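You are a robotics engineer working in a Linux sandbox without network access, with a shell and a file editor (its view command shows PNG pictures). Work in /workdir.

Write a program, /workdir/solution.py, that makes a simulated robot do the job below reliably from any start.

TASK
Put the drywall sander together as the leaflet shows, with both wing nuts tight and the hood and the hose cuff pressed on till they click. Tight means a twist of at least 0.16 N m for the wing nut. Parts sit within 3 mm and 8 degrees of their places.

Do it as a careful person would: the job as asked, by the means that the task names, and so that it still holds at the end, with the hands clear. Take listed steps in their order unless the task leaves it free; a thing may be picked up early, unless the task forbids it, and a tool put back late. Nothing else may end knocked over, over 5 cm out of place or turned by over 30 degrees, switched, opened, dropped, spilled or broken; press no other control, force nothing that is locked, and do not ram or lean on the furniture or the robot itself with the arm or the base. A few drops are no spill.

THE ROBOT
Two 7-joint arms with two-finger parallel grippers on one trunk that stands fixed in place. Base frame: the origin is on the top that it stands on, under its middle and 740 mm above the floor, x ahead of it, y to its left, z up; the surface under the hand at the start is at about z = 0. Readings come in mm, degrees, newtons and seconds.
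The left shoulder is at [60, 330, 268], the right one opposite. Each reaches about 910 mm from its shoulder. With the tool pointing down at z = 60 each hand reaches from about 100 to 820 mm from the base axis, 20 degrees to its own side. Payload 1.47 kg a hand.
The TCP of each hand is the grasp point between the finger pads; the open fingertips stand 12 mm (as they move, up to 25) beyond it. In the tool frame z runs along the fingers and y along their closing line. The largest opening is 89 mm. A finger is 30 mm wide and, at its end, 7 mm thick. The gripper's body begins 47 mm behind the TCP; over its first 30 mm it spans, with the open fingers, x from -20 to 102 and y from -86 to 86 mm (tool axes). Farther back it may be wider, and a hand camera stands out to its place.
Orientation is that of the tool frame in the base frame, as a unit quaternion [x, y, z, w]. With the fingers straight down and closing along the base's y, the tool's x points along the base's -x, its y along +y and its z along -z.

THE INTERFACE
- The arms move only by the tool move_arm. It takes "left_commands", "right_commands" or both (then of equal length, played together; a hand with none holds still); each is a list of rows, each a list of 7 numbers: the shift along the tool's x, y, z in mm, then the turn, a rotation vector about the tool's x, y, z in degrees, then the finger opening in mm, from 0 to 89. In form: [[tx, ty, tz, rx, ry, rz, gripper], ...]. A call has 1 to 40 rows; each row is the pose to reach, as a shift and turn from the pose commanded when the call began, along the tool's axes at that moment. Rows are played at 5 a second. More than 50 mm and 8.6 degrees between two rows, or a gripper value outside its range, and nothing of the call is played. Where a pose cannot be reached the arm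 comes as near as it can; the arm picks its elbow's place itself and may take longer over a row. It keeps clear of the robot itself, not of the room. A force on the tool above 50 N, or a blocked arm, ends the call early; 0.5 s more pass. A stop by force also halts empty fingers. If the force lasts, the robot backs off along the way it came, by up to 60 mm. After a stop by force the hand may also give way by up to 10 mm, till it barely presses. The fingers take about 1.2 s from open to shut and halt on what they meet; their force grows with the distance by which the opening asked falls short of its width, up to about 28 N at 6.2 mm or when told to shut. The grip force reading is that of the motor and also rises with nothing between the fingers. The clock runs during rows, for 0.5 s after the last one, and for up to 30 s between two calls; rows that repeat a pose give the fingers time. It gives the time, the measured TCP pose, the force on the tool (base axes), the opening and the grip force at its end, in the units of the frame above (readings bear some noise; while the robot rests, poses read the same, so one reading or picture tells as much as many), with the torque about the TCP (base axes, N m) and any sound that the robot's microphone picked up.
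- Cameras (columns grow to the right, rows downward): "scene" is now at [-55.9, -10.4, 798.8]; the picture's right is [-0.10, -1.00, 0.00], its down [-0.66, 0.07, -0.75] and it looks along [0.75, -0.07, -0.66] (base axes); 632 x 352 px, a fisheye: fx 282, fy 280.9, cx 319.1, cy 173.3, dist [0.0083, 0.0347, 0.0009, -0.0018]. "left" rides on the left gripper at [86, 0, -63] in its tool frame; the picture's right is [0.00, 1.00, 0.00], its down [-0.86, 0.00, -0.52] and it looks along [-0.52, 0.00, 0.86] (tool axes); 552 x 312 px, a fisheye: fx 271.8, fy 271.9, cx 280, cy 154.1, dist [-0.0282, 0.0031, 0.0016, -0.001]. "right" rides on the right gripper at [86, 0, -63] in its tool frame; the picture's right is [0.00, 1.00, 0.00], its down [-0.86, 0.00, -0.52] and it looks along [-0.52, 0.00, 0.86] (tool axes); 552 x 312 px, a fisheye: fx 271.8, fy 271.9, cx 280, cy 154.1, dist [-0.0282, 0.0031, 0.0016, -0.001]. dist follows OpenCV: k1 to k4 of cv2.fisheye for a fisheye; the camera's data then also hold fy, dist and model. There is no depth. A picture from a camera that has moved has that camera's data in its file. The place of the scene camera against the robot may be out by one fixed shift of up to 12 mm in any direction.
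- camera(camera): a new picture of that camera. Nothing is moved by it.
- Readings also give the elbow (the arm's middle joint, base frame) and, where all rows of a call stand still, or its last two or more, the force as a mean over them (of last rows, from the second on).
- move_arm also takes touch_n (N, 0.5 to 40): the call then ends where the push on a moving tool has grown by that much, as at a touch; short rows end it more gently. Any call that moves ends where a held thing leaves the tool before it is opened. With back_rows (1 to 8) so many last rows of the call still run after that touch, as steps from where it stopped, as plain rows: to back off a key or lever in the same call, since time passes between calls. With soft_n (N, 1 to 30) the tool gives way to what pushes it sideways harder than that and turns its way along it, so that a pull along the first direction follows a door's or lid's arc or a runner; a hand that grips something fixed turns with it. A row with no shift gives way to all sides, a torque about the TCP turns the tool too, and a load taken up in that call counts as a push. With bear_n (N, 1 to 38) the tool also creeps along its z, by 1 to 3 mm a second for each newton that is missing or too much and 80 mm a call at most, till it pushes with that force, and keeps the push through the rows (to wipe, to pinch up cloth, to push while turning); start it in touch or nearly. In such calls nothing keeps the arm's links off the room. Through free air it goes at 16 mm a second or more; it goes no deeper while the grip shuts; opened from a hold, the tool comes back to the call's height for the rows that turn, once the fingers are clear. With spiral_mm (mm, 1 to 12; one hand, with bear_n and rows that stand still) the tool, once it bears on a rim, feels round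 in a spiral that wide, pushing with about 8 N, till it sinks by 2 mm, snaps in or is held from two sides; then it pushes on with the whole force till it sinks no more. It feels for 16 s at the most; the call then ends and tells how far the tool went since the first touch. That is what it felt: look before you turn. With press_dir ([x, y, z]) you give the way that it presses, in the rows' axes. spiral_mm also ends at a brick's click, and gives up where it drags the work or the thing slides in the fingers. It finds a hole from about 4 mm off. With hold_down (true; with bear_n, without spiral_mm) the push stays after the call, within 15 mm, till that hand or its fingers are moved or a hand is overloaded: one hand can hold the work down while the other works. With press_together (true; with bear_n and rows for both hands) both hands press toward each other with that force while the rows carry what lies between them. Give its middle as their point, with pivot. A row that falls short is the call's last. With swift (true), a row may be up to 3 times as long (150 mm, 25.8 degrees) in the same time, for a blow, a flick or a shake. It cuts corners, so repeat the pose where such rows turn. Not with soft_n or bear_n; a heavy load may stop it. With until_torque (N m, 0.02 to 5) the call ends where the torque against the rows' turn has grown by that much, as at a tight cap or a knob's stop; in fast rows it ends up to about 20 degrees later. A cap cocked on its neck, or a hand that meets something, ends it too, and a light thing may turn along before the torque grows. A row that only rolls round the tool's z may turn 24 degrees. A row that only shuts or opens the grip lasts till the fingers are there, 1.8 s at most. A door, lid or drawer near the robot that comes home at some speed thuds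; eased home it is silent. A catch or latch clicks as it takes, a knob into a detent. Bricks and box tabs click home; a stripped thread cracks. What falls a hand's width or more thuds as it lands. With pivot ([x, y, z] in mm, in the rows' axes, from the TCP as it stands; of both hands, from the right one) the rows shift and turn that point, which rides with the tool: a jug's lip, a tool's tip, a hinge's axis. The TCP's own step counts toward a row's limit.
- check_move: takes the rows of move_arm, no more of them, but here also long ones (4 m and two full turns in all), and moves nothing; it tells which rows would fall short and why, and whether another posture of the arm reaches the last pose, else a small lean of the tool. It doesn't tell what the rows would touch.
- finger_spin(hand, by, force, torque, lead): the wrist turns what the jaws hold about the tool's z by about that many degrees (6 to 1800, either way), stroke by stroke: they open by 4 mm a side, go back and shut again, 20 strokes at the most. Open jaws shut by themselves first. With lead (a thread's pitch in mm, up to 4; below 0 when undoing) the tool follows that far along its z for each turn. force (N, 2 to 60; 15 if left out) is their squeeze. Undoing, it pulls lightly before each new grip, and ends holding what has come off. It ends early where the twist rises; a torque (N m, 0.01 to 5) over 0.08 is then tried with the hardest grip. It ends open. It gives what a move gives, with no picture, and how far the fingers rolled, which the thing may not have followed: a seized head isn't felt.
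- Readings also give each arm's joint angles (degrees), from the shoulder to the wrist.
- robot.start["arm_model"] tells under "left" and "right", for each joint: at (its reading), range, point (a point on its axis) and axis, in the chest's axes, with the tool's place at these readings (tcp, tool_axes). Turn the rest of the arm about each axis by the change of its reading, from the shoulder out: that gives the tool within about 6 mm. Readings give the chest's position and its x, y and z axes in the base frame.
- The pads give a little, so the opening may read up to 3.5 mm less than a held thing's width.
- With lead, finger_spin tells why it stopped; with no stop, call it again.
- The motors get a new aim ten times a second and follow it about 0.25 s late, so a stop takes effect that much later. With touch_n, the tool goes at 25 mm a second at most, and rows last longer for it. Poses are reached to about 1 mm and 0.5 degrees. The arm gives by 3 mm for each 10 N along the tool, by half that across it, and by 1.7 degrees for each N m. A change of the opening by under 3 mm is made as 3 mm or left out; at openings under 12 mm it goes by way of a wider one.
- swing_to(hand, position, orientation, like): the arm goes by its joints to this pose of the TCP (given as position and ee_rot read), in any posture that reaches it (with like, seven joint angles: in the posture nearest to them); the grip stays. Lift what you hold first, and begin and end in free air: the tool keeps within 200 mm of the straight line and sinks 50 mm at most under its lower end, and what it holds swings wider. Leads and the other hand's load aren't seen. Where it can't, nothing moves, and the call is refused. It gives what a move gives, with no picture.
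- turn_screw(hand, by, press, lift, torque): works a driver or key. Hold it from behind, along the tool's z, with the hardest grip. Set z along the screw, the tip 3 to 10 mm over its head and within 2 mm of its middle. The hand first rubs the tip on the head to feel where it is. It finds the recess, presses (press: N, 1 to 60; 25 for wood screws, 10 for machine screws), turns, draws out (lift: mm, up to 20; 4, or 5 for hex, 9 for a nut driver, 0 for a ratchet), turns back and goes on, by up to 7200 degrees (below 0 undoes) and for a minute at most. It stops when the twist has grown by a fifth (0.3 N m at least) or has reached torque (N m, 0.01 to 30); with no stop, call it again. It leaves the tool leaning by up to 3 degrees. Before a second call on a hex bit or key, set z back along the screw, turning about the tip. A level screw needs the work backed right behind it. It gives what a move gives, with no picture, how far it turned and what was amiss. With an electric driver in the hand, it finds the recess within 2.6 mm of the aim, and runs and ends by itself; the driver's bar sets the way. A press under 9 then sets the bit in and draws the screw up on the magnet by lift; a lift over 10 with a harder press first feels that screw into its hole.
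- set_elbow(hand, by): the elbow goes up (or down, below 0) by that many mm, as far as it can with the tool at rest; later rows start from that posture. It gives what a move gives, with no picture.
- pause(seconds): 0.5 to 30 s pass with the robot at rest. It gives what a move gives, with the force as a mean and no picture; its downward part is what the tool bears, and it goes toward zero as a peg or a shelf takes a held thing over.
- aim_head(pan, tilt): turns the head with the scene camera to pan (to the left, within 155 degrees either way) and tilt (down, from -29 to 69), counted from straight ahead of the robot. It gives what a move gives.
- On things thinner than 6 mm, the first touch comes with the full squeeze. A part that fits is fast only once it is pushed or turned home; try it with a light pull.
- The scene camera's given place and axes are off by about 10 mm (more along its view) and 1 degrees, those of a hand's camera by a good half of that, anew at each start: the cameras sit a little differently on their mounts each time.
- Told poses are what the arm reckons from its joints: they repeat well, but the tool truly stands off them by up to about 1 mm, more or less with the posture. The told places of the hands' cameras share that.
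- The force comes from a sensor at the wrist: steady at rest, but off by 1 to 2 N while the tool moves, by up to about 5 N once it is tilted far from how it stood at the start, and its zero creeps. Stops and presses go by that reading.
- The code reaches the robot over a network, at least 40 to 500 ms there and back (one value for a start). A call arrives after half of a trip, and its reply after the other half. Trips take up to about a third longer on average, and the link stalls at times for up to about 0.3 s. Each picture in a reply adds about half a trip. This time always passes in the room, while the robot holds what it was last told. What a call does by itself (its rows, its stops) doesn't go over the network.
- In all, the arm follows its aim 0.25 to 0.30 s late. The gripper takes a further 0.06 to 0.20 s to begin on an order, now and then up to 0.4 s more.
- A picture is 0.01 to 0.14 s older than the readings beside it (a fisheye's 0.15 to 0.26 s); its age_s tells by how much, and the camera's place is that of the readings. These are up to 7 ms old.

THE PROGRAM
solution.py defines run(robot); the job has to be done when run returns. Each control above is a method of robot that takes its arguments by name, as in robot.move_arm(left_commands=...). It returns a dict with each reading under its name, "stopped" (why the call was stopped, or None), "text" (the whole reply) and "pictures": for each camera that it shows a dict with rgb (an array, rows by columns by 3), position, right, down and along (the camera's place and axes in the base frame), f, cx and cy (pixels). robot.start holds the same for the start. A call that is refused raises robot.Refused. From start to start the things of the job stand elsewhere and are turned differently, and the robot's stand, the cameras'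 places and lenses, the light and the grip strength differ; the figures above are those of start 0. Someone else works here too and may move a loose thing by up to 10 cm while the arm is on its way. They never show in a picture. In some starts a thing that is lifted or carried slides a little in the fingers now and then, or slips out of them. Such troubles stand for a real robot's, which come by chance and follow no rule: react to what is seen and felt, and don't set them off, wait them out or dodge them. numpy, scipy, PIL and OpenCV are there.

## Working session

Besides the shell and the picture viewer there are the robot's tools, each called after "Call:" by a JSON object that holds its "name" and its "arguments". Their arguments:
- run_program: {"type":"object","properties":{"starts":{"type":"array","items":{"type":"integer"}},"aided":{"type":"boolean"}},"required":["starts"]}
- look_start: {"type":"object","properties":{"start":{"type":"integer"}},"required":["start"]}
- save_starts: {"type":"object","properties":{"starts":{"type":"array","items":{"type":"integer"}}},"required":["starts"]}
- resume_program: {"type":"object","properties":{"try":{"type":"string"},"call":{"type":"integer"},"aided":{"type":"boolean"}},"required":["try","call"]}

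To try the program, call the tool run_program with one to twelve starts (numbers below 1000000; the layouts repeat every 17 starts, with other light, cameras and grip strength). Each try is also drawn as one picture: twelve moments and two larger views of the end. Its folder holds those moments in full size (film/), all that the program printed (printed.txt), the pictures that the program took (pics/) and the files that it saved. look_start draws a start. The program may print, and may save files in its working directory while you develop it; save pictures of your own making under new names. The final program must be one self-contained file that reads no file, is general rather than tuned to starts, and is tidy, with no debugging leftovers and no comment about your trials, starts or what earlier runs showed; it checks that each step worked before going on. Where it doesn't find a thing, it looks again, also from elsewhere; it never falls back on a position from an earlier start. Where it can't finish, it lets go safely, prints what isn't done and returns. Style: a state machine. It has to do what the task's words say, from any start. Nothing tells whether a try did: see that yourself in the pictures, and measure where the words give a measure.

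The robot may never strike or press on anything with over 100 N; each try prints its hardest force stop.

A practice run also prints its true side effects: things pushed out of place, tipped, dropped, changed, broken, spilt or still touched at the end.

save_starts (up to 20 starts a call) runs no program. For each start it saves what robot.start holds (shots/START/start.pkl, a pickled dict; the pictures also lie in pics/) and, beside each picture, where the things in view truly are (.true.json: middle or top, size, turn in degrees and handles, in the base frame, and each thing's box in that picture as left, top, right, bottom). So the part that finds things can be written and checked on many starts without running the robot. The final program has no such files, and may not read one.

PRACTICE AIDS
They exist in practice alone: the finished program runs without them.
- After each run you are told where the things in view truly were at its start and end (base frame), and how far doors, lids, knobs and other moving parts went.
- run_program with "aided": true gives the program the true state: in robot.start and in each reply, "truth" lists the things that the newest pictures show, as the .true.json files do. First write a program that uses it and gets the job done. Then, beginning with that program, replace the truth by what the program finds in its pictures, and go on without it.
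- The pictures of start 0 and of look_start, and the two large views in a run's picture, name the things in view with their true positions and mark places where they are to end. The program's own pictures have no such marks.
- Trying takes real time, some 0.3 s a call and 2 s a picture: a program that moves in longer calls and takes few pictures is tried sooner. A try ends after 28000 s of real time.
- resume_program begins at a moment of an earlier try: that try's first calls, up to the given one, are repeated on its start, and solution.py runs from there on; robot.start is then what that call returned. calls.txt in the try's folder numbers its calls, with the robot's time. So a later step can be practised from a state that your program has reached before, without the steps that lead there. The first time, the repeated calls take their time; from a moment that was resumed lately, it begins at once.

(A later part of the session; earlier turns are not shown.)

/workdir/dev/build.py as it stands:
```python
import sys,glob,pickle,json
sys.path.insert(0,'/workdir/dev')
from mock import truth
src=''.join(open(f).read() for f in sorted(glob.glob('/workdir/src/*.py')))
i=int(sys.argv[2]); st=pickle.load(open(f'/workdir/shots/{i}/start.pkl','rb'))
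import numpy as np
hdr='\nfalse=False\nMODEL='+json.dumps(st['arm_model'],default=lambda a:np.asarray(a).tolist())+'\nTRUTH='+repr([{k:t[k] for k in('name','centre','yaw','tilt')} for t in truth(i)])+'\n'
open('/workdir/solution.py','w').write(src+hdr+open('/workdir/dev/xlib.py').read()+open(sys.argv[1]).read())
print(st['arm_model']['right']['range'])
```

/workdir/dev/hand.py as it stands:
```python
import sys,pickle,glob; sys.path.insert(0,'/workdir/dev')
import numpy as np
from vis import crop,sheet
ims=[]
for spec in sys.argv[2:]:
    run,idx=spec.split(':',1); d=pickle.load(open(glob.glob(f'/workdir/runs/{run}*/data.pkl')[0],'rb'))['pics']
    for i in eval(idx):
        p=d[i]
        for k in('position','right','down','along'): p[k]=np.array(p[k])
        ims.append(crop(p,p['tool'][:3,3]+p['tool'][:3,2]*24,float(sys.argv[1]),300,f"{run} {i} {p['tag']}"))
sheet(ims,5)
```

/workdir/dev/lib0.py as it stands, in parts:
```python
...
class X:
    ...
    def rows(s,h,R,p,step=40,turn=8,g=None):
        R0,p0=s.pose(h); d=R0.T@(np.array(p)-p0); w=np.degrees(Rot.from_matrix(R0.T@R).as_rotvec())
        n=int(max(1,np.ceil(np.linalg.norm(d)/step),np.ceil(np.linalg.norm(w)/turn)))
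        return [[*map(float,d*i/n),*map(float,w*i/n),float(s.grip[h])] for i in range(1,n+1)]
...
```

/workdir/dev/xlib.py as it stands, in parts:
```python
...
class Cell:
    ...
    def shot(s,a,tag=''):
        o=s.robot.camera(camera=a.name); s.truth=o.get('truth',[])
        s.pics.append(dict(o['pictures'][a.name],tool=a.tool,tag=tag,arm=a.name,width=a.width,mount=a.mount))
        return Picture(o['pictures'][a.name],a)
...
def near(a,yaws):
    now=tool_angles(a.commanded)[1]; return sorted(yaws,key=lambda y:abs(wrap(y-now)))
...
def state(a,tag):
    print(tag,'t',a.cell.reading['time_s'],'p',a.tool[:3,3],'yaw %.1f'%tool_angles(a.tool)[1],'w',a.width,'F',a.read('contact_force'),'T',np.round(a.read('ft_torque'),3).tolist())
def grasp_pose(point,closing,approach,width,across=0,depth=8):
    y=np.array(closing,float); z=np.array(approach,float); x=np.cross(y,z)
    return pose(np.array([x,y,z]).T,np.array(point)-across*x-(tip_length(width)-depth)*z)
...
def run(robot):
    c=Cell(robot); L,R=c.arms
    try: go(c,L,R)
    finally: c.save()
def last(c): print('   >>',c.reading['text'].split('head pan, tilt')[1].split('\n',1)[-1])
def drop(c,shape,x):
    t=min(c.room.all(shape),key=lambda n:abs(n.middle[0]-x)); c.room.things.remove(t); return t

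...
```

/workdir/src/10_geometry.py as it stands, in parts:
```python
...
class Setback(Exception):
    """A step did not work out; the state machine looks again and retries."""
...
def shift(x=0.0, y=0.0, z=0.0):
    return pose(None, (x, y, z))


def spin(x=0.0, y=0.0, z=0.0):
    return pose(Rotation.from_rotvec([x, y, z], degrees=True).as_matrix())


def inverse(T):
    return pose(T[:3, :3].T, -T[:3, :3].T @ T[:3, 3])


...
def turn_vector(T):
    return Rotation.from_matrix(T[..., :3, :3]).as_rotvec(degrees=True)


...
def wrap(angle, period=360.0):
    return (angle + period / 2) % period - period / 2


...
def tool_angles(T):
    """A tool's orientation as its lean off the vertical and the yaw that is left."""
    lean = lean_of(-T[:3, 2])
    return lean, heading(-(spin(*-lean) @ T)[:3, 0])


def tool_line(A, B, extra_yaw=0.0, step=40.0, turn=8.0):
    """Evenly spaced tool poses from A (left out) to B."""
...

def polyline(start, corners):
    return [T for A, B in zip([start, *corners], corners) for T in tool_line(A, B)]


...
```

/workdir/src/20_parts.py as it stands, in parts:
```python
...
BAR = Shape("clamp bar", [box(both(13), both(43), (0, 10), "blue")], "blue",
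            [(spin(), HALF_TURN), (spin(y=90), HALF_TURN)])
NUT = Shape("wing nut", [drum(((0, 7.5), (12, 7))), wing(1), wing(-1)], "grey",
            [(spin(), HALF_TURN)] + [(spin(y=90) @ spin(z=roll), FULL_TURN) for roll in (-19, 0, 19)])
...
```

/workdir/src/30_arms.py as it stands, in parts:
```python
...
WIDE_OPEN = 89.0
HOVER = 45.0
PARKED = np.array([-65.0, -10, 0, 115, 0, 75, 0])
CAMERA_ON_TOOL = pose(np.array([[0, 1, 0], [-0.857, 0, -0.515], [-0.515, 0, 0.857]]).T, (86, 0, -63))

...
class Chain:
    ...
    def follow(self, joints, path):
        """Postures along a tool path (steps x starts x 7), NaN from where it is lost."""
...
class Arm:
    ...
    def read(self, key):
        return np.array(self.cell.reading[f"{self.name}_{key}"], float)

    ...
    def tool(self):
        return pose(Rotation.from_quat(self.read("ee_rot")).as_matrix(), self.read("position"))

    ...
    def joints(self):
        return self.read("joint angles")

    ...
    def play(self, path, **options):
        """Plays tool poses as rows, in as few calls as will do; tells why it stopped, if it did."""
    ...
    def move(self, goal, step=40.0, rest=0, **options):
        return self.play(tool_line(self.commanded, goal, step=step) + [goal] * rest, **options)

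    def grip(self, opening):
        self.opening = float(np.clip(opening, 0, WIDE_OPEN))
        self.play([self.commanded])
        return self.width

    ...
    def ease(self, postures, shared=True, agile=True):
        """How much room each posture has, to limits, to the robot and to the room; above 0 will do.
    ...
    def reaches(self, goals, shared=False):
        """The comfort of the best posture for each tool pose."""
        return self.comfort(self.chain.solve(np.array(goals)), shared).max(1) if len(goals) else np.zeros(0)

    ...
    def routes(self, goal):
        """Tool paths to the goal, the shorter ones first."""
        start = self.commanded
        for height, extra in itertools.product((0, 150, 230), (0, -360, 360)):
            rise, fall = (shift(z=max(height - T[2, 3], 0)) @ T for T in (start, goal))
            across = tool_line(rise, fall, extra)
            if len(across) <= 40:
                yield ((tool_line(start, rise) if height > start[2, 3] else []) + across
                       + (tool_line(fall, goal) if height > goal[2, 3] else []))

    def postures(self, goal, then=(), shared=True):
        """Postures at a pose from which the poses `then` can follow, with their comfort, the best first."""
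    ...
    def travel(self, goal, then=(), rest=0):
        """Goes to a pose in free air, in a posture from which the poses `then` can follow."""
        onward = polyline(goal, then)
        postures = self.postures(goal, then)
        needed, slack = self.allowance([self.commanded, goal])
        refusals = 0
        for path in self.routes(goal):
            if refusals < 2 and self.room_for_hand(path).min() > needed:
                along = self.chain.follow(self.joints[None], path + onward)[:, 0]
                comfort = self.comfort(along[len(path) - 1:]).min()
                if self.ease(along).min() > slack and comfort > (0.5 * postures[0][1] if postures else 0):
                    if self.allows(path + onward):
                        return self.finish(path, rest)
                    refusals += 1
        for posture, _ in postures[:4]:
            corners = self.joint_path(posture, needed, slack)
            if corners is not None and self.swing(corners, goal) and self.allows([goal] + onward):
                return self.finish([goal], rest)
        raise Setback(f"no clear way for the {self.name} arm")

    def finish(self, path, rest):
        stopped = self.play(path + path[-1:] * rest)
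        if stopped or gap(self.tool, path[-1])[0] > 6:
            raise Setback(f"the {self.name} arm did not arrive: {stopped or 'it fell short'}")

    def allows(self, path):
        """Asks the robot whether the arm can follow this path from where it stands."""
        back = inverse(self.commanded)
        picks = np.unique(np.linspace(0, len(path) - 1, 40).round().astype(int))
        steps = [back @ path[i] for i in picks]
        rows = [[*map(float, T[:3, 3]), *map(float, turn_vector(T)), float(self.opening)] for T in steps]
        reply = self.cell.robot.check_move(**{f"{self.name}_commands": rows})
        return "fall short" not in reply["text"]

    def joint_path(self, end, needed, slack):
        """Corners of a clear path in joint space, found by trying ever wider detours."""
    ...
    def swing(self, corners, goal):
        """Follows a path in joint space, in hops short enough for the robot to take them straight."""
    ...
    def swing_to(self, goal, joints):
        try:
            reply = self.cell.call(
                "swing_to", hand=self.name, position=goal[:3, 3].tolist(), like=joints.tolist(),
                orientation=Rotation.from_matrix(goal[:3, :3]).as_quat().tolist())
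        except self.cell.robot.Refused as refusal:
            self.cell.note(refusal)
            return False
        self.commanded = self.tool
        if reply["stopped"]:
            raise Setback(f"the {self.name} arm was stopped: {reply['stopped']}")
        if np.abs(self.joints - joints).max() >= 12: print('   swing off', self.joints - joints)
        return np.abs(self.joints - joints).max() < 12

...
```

View /workdir/start0/pics/000_scene.png

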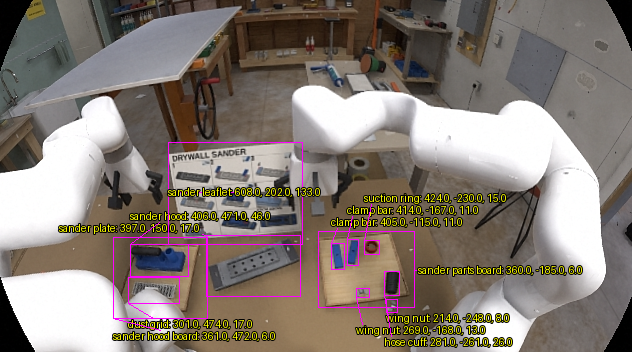

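```bash
cd /workdir; sed -n 112,145p runs/022_start0/calls.txt | cut -c1-200; tail -30 runs/022_start0/printed.txt | cut -c1-220; cat dev/x2.py
```

```text
112 164.6 s move_arm
113 166.5 s move_arm
114 167.7 s move_arm
115 167.9 s camera
116 169.1 s move_arm
117 172.2 s swing_to
118 173.5 s swing_to
119 173.7 s check_move
120 174.8 s move_arm
121 174.9 s camera
122 179.1 s swing_to
123 179.2 s check_move
124 180.3 s move_arm
125 180.4 s camera
126 182.2 s move_arm
127 182.4 s check_move
128 185.2 s move_arm
129 186.7 s move_arm
130 188.2 s move_arm
131 189.7 s move_arm
132 191.4 s move_arm
133 191.5 s camera
134 191.8 s check_move
135 196.7 s move_arm
136 196.8 s camera
shut t 153.0 p [ 302.7 -139.4   34.6] yaw -160.2 w 37.2 F [-0.4  0.3  3.3] T [0.15, -0.11, 0.07]
lifted t 154.7 p [ 301.6 -140.5   79.7] yaw -159.7 w 37.2 F [ 0.  -0.8 -0.1] T [0.1, -0.1, 0.04]
   truth wing nut [214.0, -248.0, 8.0] 53.0 90
   truth wing nut [310.0, -138.0, 58.0] -71.0 90
put lean 30.0 part tilt 23.0
note it found no way there; nothing moved
note it found no way there; nothing moved
note it found no way there; nothing moved
   truth wing nut [214.0, -248.0, 8.0] 53.0 90
   truth wing nut [310.0, -135.0, 64.0] 39.0 22
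    move_arm 166.5 stopped in row 6 (right hand): the force on the tool changed by as much as was asked; the commanded pose now lies on the row's line, as far along as the tool got {}
set down t 166.5 p [ 319.  -121.2   34.7] yaw -123.5 w 37.2 F [-0.1  0.   0.8] T [0.04, 0.02, 0.03]
goal [ 319.05 -121.31   34.36]
   truth wing nut [214.0, -248.0, 8.0] 53.0 90
   truth wing nut [313.0, -132.0, 17.0] 37.0 0
found wing nut [ 311.81 -131.2    16.83] axis [-0.06  0.06  1.  ] up [ 0.01 -0.08  1.  ] match 0.7702702702702703
   truth wing nut [214.0, -248.0, 8.0] 53.0 90
   truth wing nut [313.0, -132.0, 17.0] 37.0 0
right takes wing nut lean 5.0 opening 54.0
planned [ 310.63 -130.07   36.6 ] False
at t 188.2 p [ 310.7 -130.4   36.4] yaw -141.2 w 53.5 F [-0.1 -0.3  0.5] T [0.06, 0.0, 0.01]
shut t 189.7 p [ 310.9 -130.2   36.7] yaw -141.2 w 37.7 F [-0.2 -0.3  1. ] T [0.05, 0.0, 0.01]
lifted t 191.4 p [ 310.2 -129.5   81.5] yaw -141.2 w 37.7 F [ 0.4 -0.5  0.1] T [0.09, 0.06, 0.0]
   truth wing nut [214.0, -248.0, 8.0] 53.0 90
   truth wing nut [311.0, -130.0, 61.0] 37.0 1
G [[1.0, 0.0, 0.0, 0.0], [0.0, -1.0, 0.0, 0.0], [0.0, 0.0, -1.0, 30.083269131959838], [0.0, 0.0, 0.0, 1.0]]
goal [[-0.9851428331069929, -0.17173700351970594, 0.0, 436.10841246238], [-0.17173700351970597, 0.9851428331069929, 0.0, 36.02844642707137], [0.0, 0.0, -0.9999999999999999, 54.08326913195984], [0.0, 0.0, 0.0, 1.0]]
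over t 196.7 p [436.7  35.5  70.2] yaw 9.8 w 37.7 F [ 0.  -0.4  0.2] T [0.08, 0.0, 0.0]
   truth wing nut [214.0, -248.0, 8.0] 53.0 90
   truth wing nut [437.0, 35.0, 50.0] -172.0 5
def go(c,L,R):
    R.mount=shift(3.77,0.73,-9.45)@spin(-0.03,-0.5,0.04); R.calibrated=True; R.opening=60; L.park()
    drop(c,BAR,405); pl=Planner(c); P=c.room.all(PLATE)[0]
    pics=[look(c,R,[view(P.middle,y+e,el,220) for e in (0,15,-15,30,-30)],'plate') for y,el in ((20,80),(80,65))]
    P.place=fit_holes(pics,P.place)[0]; print('plate',P.place[:3,3],heading(P.place[:3,0]))
    nut=min(c.room.all(NUT),key=lambda n:abs(n.middle[0]-269)); st=seats(NUT,P.place,1); nut.place=shift(42,30)@nut.place
    for _ in range(4):
        R.other.park(); nut.place=find(c,R,NUT,nut.middle,6)
        pl.arms=[R]; f=pl.fitting(nut,nut.place,st)
        if f: break
        g,Ps=pl.staging(nut,st); take(c,nut,g); put(c,nut,g,Ps[0])
    g,st=f; take(c,nut,g); goal=st[0]@g.tool
    print('G',g.tool.tolist()); print('goal',goal.tolist())
    R.travel(shift(z=16)@goal,then=[goal]+[goal@spin(z=a) for a in (60,120,180)],rest=2); state(R,'over'); c.shot(R,'over'); c.tell('wing nut')
```

```bash
cd /workdir; cat > dev/x6.py <<'E'
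def tr(c,name,near):
    ts=[t for t in c.truth if t['name']==name]
    if ts:
        t=min(ts,key=lambda t:np.linalg.norm(np.array(t['centre'][:2])-near[:2])); print('   truth',name,{k:v for k,v in t.items() if k not in('name','box','size')}); return t
def go(c,L,R):
    R.mount=shift(3.77,0.73,-9.45)@spin(-0.03,-0.5,0.04); R.calibrated=True; R.opening=R.width
    drop(c,BAR,405); drop(c,NUT,269); state(R,'begin'); c.shot(R,'begin'); t=tr(c,'wing nut',np.array([311,-131]))
    N=shift(t['centre'][0]-1.2,t['centre'][1]+0.8,6)@spin(z=t['yaw'])
    Gs=[grasp_pose((0,0,21),(s,0,0),(0,0,-1),3,0,8) for s in (1,-1)]
    G=Gs[int(np.argmax(R.reaches([N@g for g in Gs])))]
    R.grip(14); T=N@G; R.travel(shift(z=45)@T,then=[T]); R.move(T,step=10,rest=1); state(R,'at'); R.grip(0); state(R,'shut')
    G=inverse(N)@R.tool; G[0,3]=0
    R.move(shift(z=50)@T,step=12,rest=1); state(R,'lifted'); c.shot(R,'hand'); tr(c,'wing nut',N[:2,3])
    N=shift(436.1,36.0,34)@spin(z=9.8+180*(G[0,1]<0))
    N=max([N,N@spin(z=180)],key=lambda N:-abs(wrap(tool_angles(N@G)[1]-10)))
    R.travel(shift(z=20)@N@G,then=[N@spin(z=-a)@G for a in (0,60,120,180)])
    R.move(shift(z=6)@N@G,rest=2); state(R,'over'); c.shot(R,'over'); tr(c,'wing nut',N[:2,3])
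    R.move(shift(z=-8)@N@G,step=2,touch_n=3); state(R,'touch'); print('foot',(R.tool@inverse(G))[:3,3]); last(c); c.shot(R,'touch'); tr(c,'wing nut',N[:2,3]); print(R.joints)
    for k in range(3):
        N=R.tool@inverse(G)
        R.play([N@spin(z=-a)@G for a in np.arange(1,9)*7.5],bear_n=6,until_torque=0.2); state(R,'turn'); print('foot',(R.tool@inverse(G))[:3,3]); last(c); c.shot(R,'turn'); tr(c,'wing nut',N[:2,3])
    R.grip(14); R.move(shift(z=40)@R.commanded,rest=1); c.shot(R,'left'); tr(c,'wing nut',N[:2,3]); print(c.truth)
E
python3 dev/build.py dev/x6.py 0
```

```text
[[-175.0, 175.0], [-116.0, 118.0], [-175.0, 175.0], [-3.0, 181.0], [-175.0, 175.0], [-95.0, 178.0], [-175.0, 175.0]]
```

Call:
{"name": "resume_program", "arguments": {"try": "022_start0", "call": 126, "aided": true}}

```text
start 0: the program crashed; ended at 197 s after 13 calls; force stops 0; side effects: sdr nut1 is still touched; picture: runs/025_start0/film.png
truly, at the start (base frame, mm): sander plate middle [397.0, 150.0, 17.0], turned -70.0 degrees; clamp bar middle [405.0, -115.0, 11.0], turned -90.0 degrees; dust grid middle [301.0, 474.0, 17.0], turned -92.0 degrees; clamp bar middle [414.0, -167.0, 11.0], turned 72.0 degrees; suction ring middle [424.0, -230.0, 15.0], turned 178.0 degrees; wing nut middle [214.0, -248.0, 8.0], turned 53.0 degrees; sander hood middle [406.0, 471.0, 46.0], turned -92.0 degrees; wing nut middle [269.0, -168.0, 13.0], turned 95.0 degrees; hose cuff middle [281.0, -261.0, 26.0], turned 77.0 degrees; sander hood board middle [361.0, 472.0, 6.0], turned -92.0 degrees; sander parts board middle [360.0, -185.0, 6.0], turned -90.0 degrees; sander leaflet middle [608.0, 202.0, 133.0], turned -88.0 degrees
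truly, at the end (base frame, mm): sander plate middle [396.0, 148.0, 17.0], turned -70.0 degrees; clamp bar middle [437.0, 35.0, 19.0], turned 110.0 degrees; dust grid middle [301.0, 474.0, 17.0], turned -92.0 degrees; clamp bar middle [414.0, -167.0, 11.0], turned 72.0 degrees; suction ring middle [424.0, -230.0, 15.0], turned 178.0 degrees; wing nut middle [214.0, -248.0, 8.0], turned 53.0 degrees; sander hood middle [406.0, 471.0, 46.0], turned -92.0 degrees; wing nut middle [314.0, -15.0, 109.0], turned 45.0 degrees; hose cuff middle [281.0, -261.0, 26.0], turned 77.0 degrees; sander parts board middle [360.0, -185.0, 6.0], turned -90.0 degrees; orange crew t-shirt middle [192.0, 843.0, 44.0], its own corners (two of the hem, then the upper outer ends) [[98.0, 835.0, 3.0], [202.0, 862.0, 2.0], [111.0, 714.0, 12.0], [123.0, 902.0, 1.0]], the middle of its top edge [302.0, 811.0, 4.0], 12% lying open; sander leaflet middle [608.0, 202.0, 133.0], turned -88.0 degrees; sander hood board middle [361.0, 472.0, 6.0], turned -92.0 degrees
begin t 181.6 p [ 306.4 -128.3   99. ] yaw -59.8 w 53.5 F [-0.1 -0.5  0.1] T [0.1, 0.0, 0.01]
   truth wing nut {'centre': [313.0, -133.0, 17.0], 'yaw': 38.0, 'tilt': 0, 'foot_top_z': [6.0, 27.0]}
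at t 191.2 p [ 311.2 -132.6   43.3] yaw 128.0 w 13.7 F [ 0.  -0.5  0.4] T [0.1, 0.02, 0.0]
shut t 192.5 p [ 311.2 -132.6   43.3] yaw 128.0 w 3.6 F [-0.1 -0.5  0.5] T [0.09, 0.01, 0.0]
lifted t 194.4 p [ 311.5 -132.4   94.1] yaw 128.0 w 3.6 F [ 0.  -0.3  0.1] T [0.07, 0.02, 0.0]
   truth wing nut {'centre': [312.0, -133.0, 67.0], 'yaw': 38.0, 'tilt': 1, 'foot_top_z': [56.0, 77.0]}
note it found no way there; nothing moved
note it found no way there; nothing moved
note it found no way there; nothing moved
Traceback (most recent call last):
  File "solution.py", line 1250, in run
    try: go(c,L,R)
         ~~^^^^^^^
  File "solution.py", line 1287, in go
    R.travel(shift(z=20)@N@G,then=[N@spin(z=-a)@G for a in (0,60,120,180)])
    ~~~~~~~~^^^^^^^^^^^^^^^^^^^^^^^^^^^^^^^^^^^^^^^^^^^^^^^^^^^^^^^^^^^^^^^
  File "solution.py", line 863, in travel
    raise Setback(f"no clear way for the {self.name} arm")
<run_path>.Setback: no clear way for the right arm
```

```bash
cd /workdir; python3 - <<'E'
import re
s=open('src/30_arms.py').read()
old=s[s.index("        for posture, _ in postures[:4]:\n            corners = self.joint_path"):s.index("    def finish(self")]
new='''        for height in (SWING_HEIGHT, 0):
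            rise, fall = (raised(T, height) for T in (self.commanded, goal))
            ends = self.postures(fall, [goal, *then])
            climb = tool_line(self.commanded, rise)
            if ends and self.ease(self.chain.follow(self.joints[None], climb)).min() > slack:
                self.finish(climb, 0)
                for posture, _ in ends[:3]:
                    corners = self.joint_path(posture, needed, slack)
                    descent = tool_line(fall, goal)
                    if corners is not None and self.swing(corners, fall) and self.allows(descent + onward):
                        return self.finish(descent, rest)
        raise Setback(f"no clear way for the {self.name} arm")

'''
s=s.replace(old,new)
s=s.replace("rise, fall = (shift(z=max(height - T[2, 3], 0)) @ T for T in (start, goal))","rise, fall = raised(start, height), raised(goal, height)")
s=s.replace("HOVER = 45.0\n","HOVER = 45.0\nSWING_HEIGHT = 170.0\n")
s=s.replace("        if np.abs(self.joints - joints).max() >= 12: print('   swing off', self.joints - joints)\n","")
open('src/30_arms.py','w').write(s)
s=open('src/10_geometry.py').read()
s=s.replace("def polyline(","def raised(T, height):\n    return shift(z=max(height - T[2, 3], 0)) @ T\n\n\ndef polyline(")
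open('src/10_geometry.py','w').write(s)
s=open('dev/x6.py').read()
s=s.replace("""    N=shift(436.1,36.0,34)@spin(z=9.8+180*(G[0,1]<0))
    N=max([N,N@spin(z=180)],key=lambda N:-abs(wrap(tool_angles(N@G)[1]-10)))
""","""    N=max([shift(436.1,36.0,34)@spin(z=a) for a in range(0,360,10)],key=lambda N:-abs(wrap(tool_angles(N@G)[1]-90))); print(R.joints)
""")
open('dev/x6.py','w').write(s)
E
python3 dev/build.py dev/x6.py 0; cat runs/025_start0/calls.txt | tail -14
```

```text
[[-175.0, 175.0], [-116.0, 118.0], [-175.0, 175.0], [-3.0, 181.0], [-175.0, 175.0], [-95.0, 178.0], [-175.0, 175.0]]
123 178.6 s check_move
124 179.7 s move_arm
125 179.9 s camera
126 181.6 s move_arm
127 181.8 s camera
128 183.4 s move_arm
129 183.6 s check_move
130 188.4 s move_arm
131 189.3 s move_arm
132 191.2 s move_arm
133 192.5 s move_arm
134 194.4 s move_arm
135 194.5 s camera
136 196.3 s swing_to
```

Call:
{"name": "resume_program", "arguments": {"try": "022_start0", "call": 126, "aided": true}}

```text
start 0: the program crashed; ended at 200 s after 17 calls; force stops 0; side effects: sdr nut1 is still touched; picture: runs/026_start0/film.png
truly, at the start (base frame, mm): sander plate middle [397.0, 150.0, 17.0], turned -70.0 degrees; clamp bar middle [405.0, -115.0, 11.0], turned -90.0 degrees; dust grid middle [301.0, 474.0, 17.0], turned -92.0 degrees; clamp bar middle [414.0, -167.0, 11.0], turned 72.0 degrees; suction ring middle [424.0, -230.0, 15.0], turned 178.0 degrees; wing nut middle [214.0, -248.0, 8.0], turned 53.0 degrees; sander hood middle [406.0, 471.0, 46.0], turned -92.0 degrees; wing nut middle [269.0, -168.0, 13.0], turned 95.0 degrees; hose cuff middle [281.0, -261.0, 26.0], turned 77.0 degrees; sander hood board middle [361.0, 472.0, 6.0], turned -92.0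 degrees; sander parts board middle [360.0, -185.0, 6.0], turned -90.0 degrees; sander leaflet middle [608.0, 202.0, 133.0], turned -88.0 degrees
truly, at the end (base frame, mm): sander plate middle [396.0, 148.0, 17.0], turned -70.0 degrees; clamp bar middle [437.0, 35.0, 19.0], turned 110.0 degrees; dust grid middle [301.0, 474.0, 17.0], turned -92.0 degrees; clamp bar middle [414.0, -167.0, 11.0], turned 72.0 degrees; suction ring middle [424.0, -230.0, 15.0], turned 178.0 degrees; wing nut middle [214.0, -248.0, 8.0], turned 53.0 degrees; sander hood middle [406.0, 471.0, 46.0], turned -92.0 degrees; wing nut middle [394.0, 31.0, 323.0], turned 46.0 degrees; hose cuff middle [281.0, -261.0, 26.0], turned 77.0 degrees; orange crew t-shirt middle [192.0, 843.0, 44.0], its own corners (two of the hem, then the upper outer ends) [[98.0, 835.0, 3.0], [202.0, 862.0, 2.0], [111.0, 714.0, 12.0], [123.0, 902.0, 1.0]], the middle of its top edge [302.0, 811.0, 4.0], 12% lying open; sander leaflet middle [608.0, 202.0, 133.0], turned -88.0 degrees; sander parts board middle [360.0, -185.0, 6.0], turned -90.0 degrees; sander hood board middle [361.0, 472.0, 6.0], turned -92.0 degrees
begin t 181.6 p [ 306.4 -128.3   99. ] yaw -59.8 w 53.5 F [-0.1 -0.5  0.1] T [0.1, 0.0, 0.01]
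   truth wing nut {'centre': [313.0, -133.0, 17.0], 'yaw': 38.0, 'tilt': 0, 'foot_top_z': [6.0, 27.0]}
at t 191.2 p [ 312.  -132.6   43.7] yaw 127.9 w 13.7 F [ 0.1 -0.3  0.3] T [0.07, 0.03, 0.0]
shut t 192.5 p [ 312.  -132.6   43.7] yaw 127.9 w 3.6 F [ 0.1 -0.4  0.5] T [0.07, 0.02, 0.01]
lifted t 194.4 p [ 311.3 -132.4   93.3] yaw 127.9 w 3.6 F [ 0.2 -0.5  0.1] T [0.1, 0.04, 0.0]
   truth wing nut {'centre': [312.0, -133.0, 66.0], 'yaw': 38.0, 'tilt': 1, 'foot_top_z': [56.0, 77.0]}
[ 13.9 -16.9  25.9 157.7  12.   38.   81.4]
note it found no way there; nothing moved
note it found no way there; nothing moved
note it found no way there; nothing moved
note it found no way there; nothing moved
note it found no way there; nothing moved
Traceback (most recent call last):
  File "solution.py", line 1261, in run
    try: go(c,L,R)
         ~~^^^^^^^
  File "solution.py", line 1297, in go
    R.travel(shift(z=20)@N@G,then=[N@spin(z=-a)@G for a in (0,60,120,180)])
    ~~~~~~~~^^^^^^^^^^^^^^^^^^^^^^^^^^^^^^^^^^^^^^^^^^^^^^^^^^^^^^^^^^^^^^^
  File "solution.py", line 875, in travel
    raise Setback(f"no clear way for the {self.name} arm")
<run_path>.Setback: no clear way for the right arm
```

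```bash
cd /workdir; sed -i 's/tool_angles(N@G)\[1\]-90/tool_angles(N@G)[1]+10/' dev/x6.py; python3 dev/build.py dev/x6.py 0; tail -8 runs/026_start0/calls.txt
```

```text
[[-175.0, 175.0], [-116.0, 118.0], [-175.0, 175.0], [-3.0, 181.0], [-175.0, 175.0], [-95.0, 178.0], [-175.0, 175.0]]
131 189.3 s move_arm
132 191.2 s move_arm
133 192.5 s move_arm
134 194.4 s move_arm
135 194.5 s camera
136 195.9 s move_arm
137 197.2 s move_arm
138 199.5 s swing_to
```

Call:
{"name": "resume_program", "arguments": {"try": "022_start0", "call": 126, "aided": true}}

```text
start 0: the program crashed; ended at 208 s after 25 calls; force stops 0; side effects: sdr nut1 is still touched; picture: runs/027_start0/film.png
truly, at the start (base frame, mm): sander plate middle [397.0, 150.0, 17.0], turned -70.0 degrees; clamp bar middle [405.0, -115.0, 11.0], turned -90.0 degrees; dust grid middle [301.0, 474.0, 17.0], turned -92.0 degrees; clamp bar middle [414.0, -167.0, 11.0], turned 72.0 degrees; suction ring middle [424.0, -230.0, 15.0], turned 178.0 degrees; wing nut middle [214.0, -248.0, 8.0], turned 53.0 degrees; sander hood middle [406.0, 471.0, 46.0], turned -92.0 degrees; wing nut middle [269.0, -168.0, 13.0], turned 95.0 degrees; hose cuff middle [281.0, -261.0, 26.0], turned 77.0 degrees; sander hood board middle [361.0, 472.0, 6.0], turned -92.0 degrees; sander parts board middle [360.0, -185.0, 6.0], turned -90.0 degrees; sander leaflet middle [608.0, 202.0, 133.0], turned -88.0 degrees
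truly, at the end (base frame, mm): sander plate middle [396.0, 148.0, 17.0], turned -70.0 degrees; clamp bar middle [437.0, 35.0, 19.0], turned 110.0 degrees; dust grid middle [301.0, 474.0, 17.0], turned -92.0 degrees; clamp bar middle [414.0, -167.0, 11.0], turned 72.0 degrees; suction ring middle [424.0, -230.0, 15.0], turned 178.0 degrees; wing nut middle [214.0, -248.0, 8.0], turned 53.0 degrees; sander hood middle [406.0, 471.0, 46.0], turned -92.0 degrees; wing nut middle [435.0, 36.0, 65.0], turned -100.0 degrees; hose cuff middle [281.0, -261.0, 26.0], turned 77.0 degrees; sander leaflet middle [608.0, 202.0, 133.0], turned -88.0 degrees; sander parts board middle [360.0, -185.0, 6.0], turned -90.0 degrees; orange crew t-shirt middle [192.0, 843.0, 44.0], its own corners (two of the hem, then the upper outer ends) [[98.0, 835.0, 3.0], [202.0, 862.0, 2.0], [111.0, 714.0, 12.0], [123.0, 902.0, 1.0]], the middle of its top edge [302.0, 811.0, 4.0], 12% lying open; sander hood board middle [361.0, 472.0, 6.0], turned -92.0 degrees
begin t 181.6 p [ 306.4 -128.3   99. ] yaw -59.8 w 53.5 F [-0.1 -0.5  0.1] T [0.1, 0.0, 0.01]
   truth wing nut {'centre': [313.0, -133.0, 17.0], 'yaw': 38.0, 'tilt': 0, 'foot_top_z': [6.0, 27.0]}
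at t 191.2 p [ 310.9 -132.    43.5] yaw 128.0 w 13.7 F [ 0.  -0.4  0.6] T [0.07, 0.01, 0.0]
shut t 192.5 p [ 311.  -132.1   43.5] yaw 128.0 w 3.6 F [ 0.1 -0.3  0.8] T [0.05, 0.01, 0.01]
lifted t 194.4 p [ 312.2 -132.6   93.4] yaw 128.0 w 3.6 F [ 0.  -0.4  0. ] T [0.07, 0.01, 0.01]
   truth wing nut {'centre': [313.0, -134.0, 66.0], 'yaw': 38.0, 'tilt': 0, 'foot_top_z': [56.0, 77.0]}
[ 13.8 -16.8  25.8 157.6  11.8  37.9  81.3]
Traceback (most recent call last):
  File "solution.py", line 1261, in run
    try: go(c,L,R)
         ~~^^^^^^^
  File "solution.py", line 1297, in go
    R.travel(shift(z=20)@N@G,then=[N@spin(z=-a)@G for a in (0,60,120,180)])
    ~~~~~~~~^^^^^^^^^^^^^^^^^^^^^^^^^^^^^^^^^^^^^^^^^^^^^^^^^^^^^^^^^^^^^^^
  File "solution.py", line 875, in travel
    raise Setback(f"no clear way for the {self.name} arm")
<run_path>.Setback: no clear way for the right arm
```

```bash
cd /workdir; tail -16 runs/027_start0/calls.txt; ls runs/027_start0; tail -3 runs/027_start0/printed.txt
```

```text
136 194.9 s check_move
137 195.1 s check_move
138 196.3 s move_arm
139 201.2 s swing_to
140 201.3 s check_move
141 202.3 s swing_to
142 202.4 s check_move
143 203.4 s swing_to
144 203.6 s check_move
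145 204.5 s move_arm
146 205.6 s swing_to
147 205.8 s check_move
148 206.7 s swing_to
149 206.8 s check_move
150 207.8 s swing_to
151 207.9 s check_move
calls.txt
data.pkl
film
film.png
pics
printed.txt
solution.py
  File "solution.py", line 875, in travel
    raise Setback(f"no clear way for the {self.name} arm")
<run_path>.Setback: no clear way for the right arm
```

```bash
cd /workdir; python3 - <<'E'
s=open('dev/xlib.py').read()
s+='''
class Spy:
    def __init__(s,r): s.r=r; s.Refused=r.Refused; s.start=r.start
    def __getattr__(s,n):
        f=getattr(s.r,n)
        if n!='check_move': return f
        def g(**k):
            o=f(**k)
            if 'fall short' in o['text']: print('   check',o['text'][:600], np.round(list(k.values())[0][-1]))
            return o
        return g
'''
s=s.replace("c=Cell(robot); L,R","c=Cell(Spy(robot)); L,R")
open('dev/xlib.py','w').write(s)
E
python3 dev/build.py dev/x6.py 0
```

```text
[[-175.0, 175.0], [-116.0, 118.0], [-175.0, 175.0], [-3.0, 181.0], [-175.0, 175.0], [-95.0, 178.0], [-175.0, 175.0]]
```

Call:
{"name": "resume_program", "arguments": {"try": "022_start0", "call": 126, "aided": true}}

```text
start 0: the program ran to its end; ended at 217 s after 28 calls; force stops 0; side effects: none; picture: runs/028_start0/film.png
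truly, at the start (base frame, mm): sander plate middle [397.0, 150.0, 17.0], turned -70.0 degrees; clamp bar middle [405.0, -115.0, 11.0], turned -90.0 degrees; dust grid middle [301.0, 474.0, 17.0], turned -92.0 degrees; clamp bar middle [414.0, -167.0, 11.0], turned 72.0 degrees; suction ring middle [424.0, -230.0, 15.0], turned 178.0 degrees; wing nut middle [214.0, -248.0, 8.0], turned 53.0 degrees; sander hood middle [406.0, 471.0, 46.0], turned -92.0 degrees; wing nut middle [269.0, -168.0, 13.0], turned 95.0 degrees; hose cuff middle [281.0, -261.0, 26.0], turned 77.0 degrees; sander hood board middle [361.0, 472.0, 6.0], turned -92.0 degrees; sander parts board middle [360.0, -185.0, 6.0], turned -90.0 degrees; sander leaflet middle [608.0, 202.0, 133.0], turned -88.0 degrees
truly, at the end (base frame, mm): sander plate middle [396.0, 148.0, 17.0], turned -70.0 degrees; clamp bar middle [437.0, 35.0, 19.0], turned 110.0 degrees; dust grid middle [301.0, 474.0, 17.0], turned -92.0 degrees; clamp bar middle [414.0, -167.0, 11.0], turned 72.0 degrees; suction ring middle [424.0, -230.0, 15.0], turned 178.0 degrees; wing nut middle [214.0, -248.0, 8.0], turned 53.0 degrees; sander hood middle [406.0, 471.0, 46.0], turned -92.0 degrees; wing nut middle [467.0, 6.0, 7.0], turned -138.0 degrees; hose cuff middle [281.0, -261.0, 26.0], turned 77.0 degrees; sander leaflet middle [608.0, 202.0, 133.0], turned -88.0 degrees; sander parts board middle [360.0, -185.0, 6.0], turned -90.0 degrees; orange crew t-shirt middle [192.0, 843.0, 44.0], its own corners (two of the hem, then the upper outer ends) [[98.0, 835.0, 3.0], [202.0, 862.0, 2.0], [111.0, 714.0, 12.0], [123.0, 902.0, 1.0]], the middle of its top edge [302.0, 811.0, 4.0], 12% lying open; sander hood board middle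 [361.0, 472.0, 6.0], turned -92.0 degrees
 0.0, 0.02]
foot [438.7   36.07  33.9 ]
   >> : [-5.7, 41.2]
   truth wing nut {'centre': [439.0, 37.0, 45.0], 'yaw': 140.0, 'tilt': 0, 'foot_top_z': [34.0, 55.0]}
turn t 213.7 p [437.5  35.8  71.1] yaw 170.1 w 3.6 F [ 0.3 -2.5  7.2] T [-0.04, 0.02, 0.0]
foot [438.26  35.77  34.  ]
   >> : [-5.7, 41.2]
   truth wing nut {'centre': [439.0, 36.0, 45.0], 'yaw': 80.0, 'tilt': 0, 'foot_top_z': [34.0, 55.0]}
   truth wing nut {'centre': [467.0, 6.0, 7.0], 'yaw': -138.0, 'tilt': 90, 'foot_top_z': [-5.0, 20.0]}
[{'name': 'sander plate', 'centre': [396.0, 148.0, 17.0], 'size': [280.0, 90.0, 34.0], 'yaw': -70.0, 'tilt': 0, 'foot_top_z': [0.0, 34.0]}, {'name': 'clamp bar', 'centre': [437.0, 35.0, 19.0], 'size': [26.0, 86.0, 10.0], 'yaw': 110.0, 'tilt': 0, 'foot_top_z': [14.0, 24.0]}, {'name': 'dust grid', 'centre': [301.0, 474.0, 17.0], 'size': [154.0, 46.0, 21.0], 'yaw': -92.0, 'tilt': 0, 'foot_top_z': [6.0, 27.0]}, {'name': 'clamp bar', 'centre': [414.0, -167.0, 11.0], 'size': [26.0, 86.0, 10.0], 'yaw': 72.0, 'tilt': 0, 'foot_top_z': [6.0, 16.0]}, {'name': 'suction ring', 'centre': [424.0, -230.0, 15.0], 'size': [43.0, 43.0, 18.0], 'yaw': 178.0, 'tilt': 0, 'foot_top_z': [6.0, 24.0]}, {'name': 'wing nut', 'centre': [214.0, -248.0, 8.0], 'size': [15.0, 38.0, 21.0], 'yaw': 53.0, 'tilt': 90, 'foot_top_z': [0.0, 15.0]}, {'name': 'sander hood', 'centre': [406.0, 471.0, 46.0], 'size': [170.0, 62.0, 80.0], 'yaw': -92.0, 'tilt': 0, 'foot_top_z': [6.0, 86.0]}, {'name': 'wing nut', 'centre': [467.0, 6.0, 7.0], 'size': [15.0, 38.0, 21.0], 'yaw': -138.0, 'tilt': 90, 'foot_top_z': [-5.0, 20.0]}, {'name': 'hose cuff', 'centre': [281.0, -261.0, 26.0], 'size': [40.0, 40.0, 60.0], 'yaw': 77.0, 'tilt': 94, 'foot_top_z': [-4.0, 56.0]}, {'name': 'sander leaflet',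 'centre': [608.0, 202.0, 133.0], 'size': [420.0, 193.0, 265.0], 'yaw': -88.0, 'tilt': 0, 'foot_top_z': [0.0, 265.0]}, {'name': 'sander parts board', 'centre': [360.0, -185.0, 6.0], 'size': [250.0, 240.0, 12.0], 'yaw': -90.0, 'tilt': 0, 'foot_top_z': [0.0, 12.0]}, {'name': 'orange crew t-shirt', 'centre': [192.0, 843.0, 44.0], 'corners': [[127.0, 695.0, 7.0], [277.0, 742.0, 2.0], [255.0, 918.0, 61.0], [102.0, 914.0, 3.0]], 'top_z': 144.0, 'own_corners': [[98.0, 835.0, 3.0], [202.0, 862.0, 2.0], [111.0, 714.0, 12.0], [123.0, 902.0, 1.0]], 'lies_open': 0.12, 'neck': [302.0, 811.0, 4.0]}, {'name': 'sander hood board', 'centre': [361.0, 472.0, 6.0], 'size': [250.0, 240.0, 12.0], 'yaw': -92.0, 'tilt': 0, 'foot_top_z': [0.0, 12.0]}]
```

```bash
cd /workdir; head -c 3500 runs/028_start0/printed.txt | cut -c1-420; tail -30 runs/028_start0/calls.txt | tr '\n' ';'; python3 dev/hand.py 45 '028:[1,2,3,4,5,6,7]'
```

```text
begin t 181.6 p [ 306.4 -128.3   99. ] yaw -59.8 w 53.5 F [-0.1 -0.5  0.1] T [0.1, 0.0, 0.01]
   truth wing nut {'centre': [313.0, -133.0, 17.0], 'yaw': 38.0, 'tilt': 0, 'foot_top_z': [6.0, 27.0]}
at t 191.2 p [ 311.2 -132.1   43.2] yaw 128.0 w 13.7 F [ 0.2 -0.4  0.1] T [0.08, 0.05, 0.0]
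shut t 192.5 p [ 311.1 -132.1   43.1] yaw 128.0 w 3.6 F [ 0.1 -0.5  0.2] T [0.08, 0.04, 0.0]
lifted t 194.4 p [ 311.9 -132.6   93.9] yaw 128.0 w 3.6 F [ 0.2 -0.4  0. ] T [0.08, 0.04, 0.0]
   truth wing nut {'centre': [313.0, -134.0, 67.0], 'yaw': 38.0, 'tilt': 0, 'foot_top_z': [57.0, 78.0]}
[ 13.7 -16.9  25.8 157.5  12.   38.2  81.1]
   check right hand would fall short: row 18, 19, 20, 21, 22, 23, 24, 25, 26, 27 (row 18: the arm would meet the robot's body; short by 2.0 mm and 47.0 degrees; another posture of the arm reaches the last pose) [ -56. -201.   23.    0.   -0.  -42.    0.]
   check right hand would fall short: row 18, 19, 20, 21, 22, 23, 24, 25, 26, 27, 28 (row 18: the arm would meet the robot's body; short by 1.0 mm and 55.0 degrees; another posture of the arm reaches the last pose) [ -56. -201.   23.    0.   -0.  -42.    0.]
over t 203.7 p [437.1  36.   76.8] yaw -9.8 w 3.6 F [-0.2 -0.3  0.2] T [0.06, -0.02, 0.01]
   truth wing nut {'centre': [435.0, 36.0, 50.0], 'yaw': -100.0, 'tilt': 0, 'foot_top_z': [40.0, 61.0]}
    move_arm 205.8 stopped in row 5 (right hand): the force on the tool changed by as much as was asked; the commanded pose now lies on the row's line, as far along as the tool got {}
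touch t 205.8 p [436.5  36.1  71.1] yaw -9.8 w 3.6 F [ 0.  -0.4  0.8] T [0.07, 0.02, 0.0]
foot [436.06  36.33  34.  ]
   >> stopped in row 5 (right hand): the force on the tool changed by as much as was asked; the commanded pose now lies on the row's line, as far along as the tool got
   truth wing nut {'centre': [435.0, 37.0, 45.0], 'yaw': -100.0, 'tilt': 0, 'foot_top_z': [34.0, 55.0]}
[  38.5   22.6    6.   115.1   -3.5   42.3 -123.7]
turn t 208.6 p [438.2  36.4  71.1] yaw -70.0 w 3.6 F [ 0.8 -0.7  6.4] T [0.06, 0.0, -0.01]
foot [438.2   36.85  34.  ]
   >> : [-5.7, 41.2]
   truth wing nut {'centre': [438.0, 38.0, 45.0], 'yaw': -160.0, 'tilt': 0, 'foot_top_z': [34.0, 55.0]}
turn t 211.2 p [438.3  35.7  71. ] yaw -130.1 w 3.6 F [ 0.7 -2.5  7.3] T [-0.03, 0.0, 0.02]
foot [438.7   36.07  33.9 ]
   >> : [-5.7, 41.2]
   truth wing nut {'centre': [439.0, 37.0, 45.0], 'yaw': 140.0, 'tilt': 0, 'foot_top_z': [34.0, 55.0]}
turn t 213.7 p [437.5  35.8  71.1] yaw 170.1 w 3.6 F [ 0.3 -2.5  7.2] T [-0.04, 0.02, 0.0]
foot [438.26  35.77  34.  ]
   >> : [-5.7, 41.2]
   truth wing nut {'centre': [439.0, 36.0, 45.0], 'yaw': 80.0, 'tilt': 0, 'foot_top_z': [34.0, 55.0]}
   truth wing nut {'centre': [467.0, 6.0, 7.0], 'yaw': -138.0, 'tilt': 90, 'foot_top_z': [-5.0, 20.0]}
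[{'name': 'sander plate', 'centre': [396.0, 148.0, 17.0], 'size': [280.0, 90.0, 34.0], 'yaw': -70.0, 'tilt': 0, 'foot_top_z': [0.0, 34.0]}, {'name': 'clamp bar', 'centre': [437.0, 35.0, 19.0], 'size': [26.0, 86.0, 10.0], 'yaw': 110.0, 'tilt': 0, 'foot_top_z': [14.0, 24.0]}, {'name': 'dust grid', 'centre': [301.0, 474.0, 17.0], 'size': [154.0, 46.0, 21.0], 'yaw': -92.0, 'tilt': 0, 'foot_top_z': [6.0, 27.0]}, {'name': 
125 180.4 s camera;126 181.6 s move_arm;127 181.8 s camera;128 183.4 s move_arm;129 183.5 s check_move;130 188.4 s move_arm;131 189.3 s move_arm;132 191.2 s move_arm;133 192.5 s move_arm;134 194.4 s move_arm;135 194.5 s camera;136 194.9 s check_move;137 195.2 s check_move;138 196.3 s move_arm;139 201.2 s swing_to;140 201.4 s check_move;141 202.4 s move_arm;142 203.7 s move_arm;143 203.9 s camera;144 205.8 s move_arm;145 206.0 s camera;146 208.6 s move_arm;147 208.8 s camera;148 211.2 s move_arm;149 211.3 s camera;150 213.7 s move_arm;151 213.8 s camera;152 215.4 s move_arm;153 216.5 s move_arm;154 216.6 s camera;
```

View /workdir/pics/a.png

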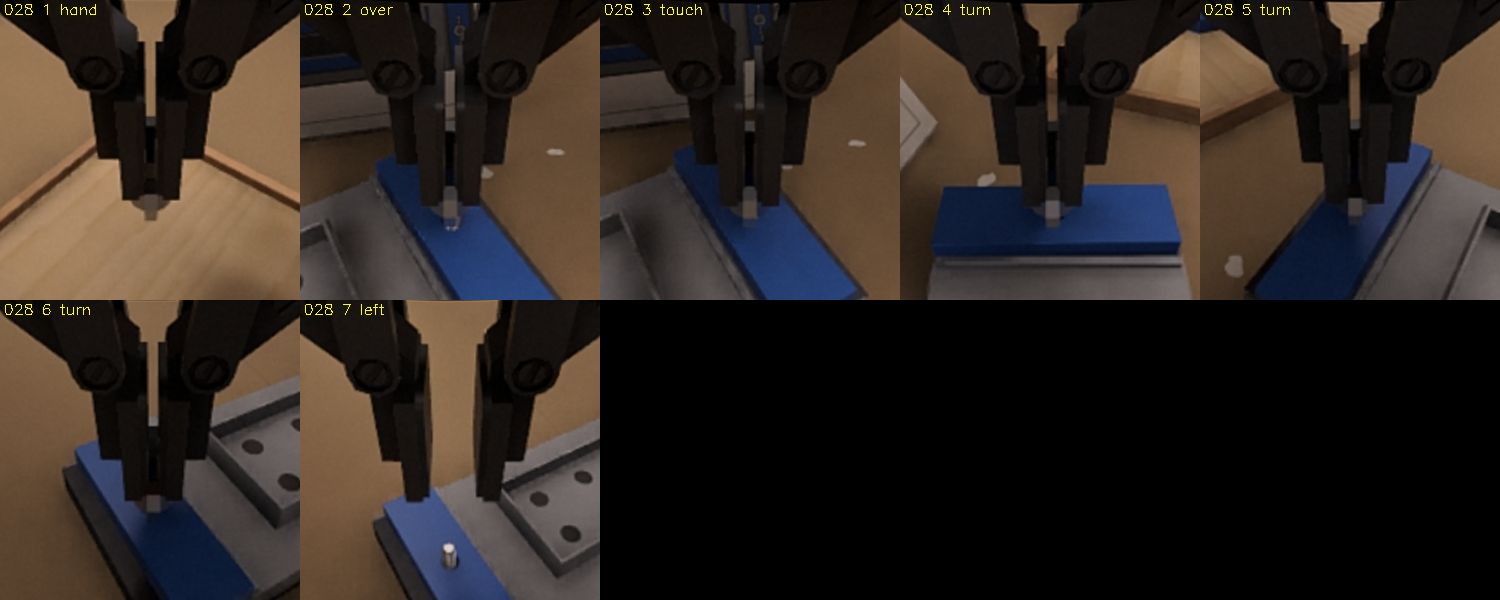

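```bash
cd /workdir; python3 - <<'E'
s=open('src/30_arms.py').read()
old=s[s.index("        steps = [back @ path[i] for i in picks]"):s.index("        reply = self.cell.robot.check_move")]
new='''        rows, turn = [], np.zeros(3)
        for step in (back @ path[i] for i in picks):
            short = turn_vector(step)
            long = short - 360 * short / max(np.linalg.norm(short), 1e-9)
            turn = min(short, long, key=lambda way: np.linalg.norm(way - turn))
            rows.append([*map(float, step[:3, 3]), *map(float, turn), float(self.opening)])
'''
s=s.replace(old,new)
open('src/30_arms.py','w').write(s)
s=open('dev/xlib.py').read()
s+='''
def tr(c,name,near):
    ts=[t for t in c.truth if t['name']==name]
    if ts:
        t=min(ts,key=lambda t:np.linalg.norm(np.array(t['centre'][:2])-near[:2])); print('   truth',name,t['centre'],t['yaw'],t['tilt'],{k:v for k,v in t.items() if k not in('name','box','size','centre','yaw','tilt','foot_top_z')} or ''); return t
def last(c): print('   >>',[l for l in c.reading['text'].split('\\n') if not l.startswith(('left_','right_','time','chest','head'))])
'''
open('dev/xlib.py','w').write(s)
E
cat > dev/x7.py <<'E'
def go(c,L,R):
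    R.mount=shift(3.77,0.73,-9.45)@spin(-0.03,-0.5,0.04); R.calibrated=True; R.opening=0
    at=np.array([437,35]); state(R,'begin')
    def rep(tag): state(R,tag); last(c); c.shot(R,tag); tr(c,'wing nut',at)
    rep('begin')
    R.play([R.commanded]*2,bear_n=8,spiral_mm=4); rep('spiral')
    for k in range(4):
        T=R.commanded
        R.play([T@spin(z=a) for a in np.arange(1,9)*7.5],bear_n=6,until_torque=0.2); rep('turn')
    R.grip(14); R.move(shift(z=40)@R.commanded,rest=1); rep('left'); tr(c,'sander plate',at)
E
python3 dev/build.py dev/x7.py 0
```

```text
[[-175.0, 175.0], [-116.0, 118.0], [-175.0, 175.0], [-3.0, 181.0], [-175.0, 175.0], [-95.0, 178.0], [-175.0, 175.0]]
```

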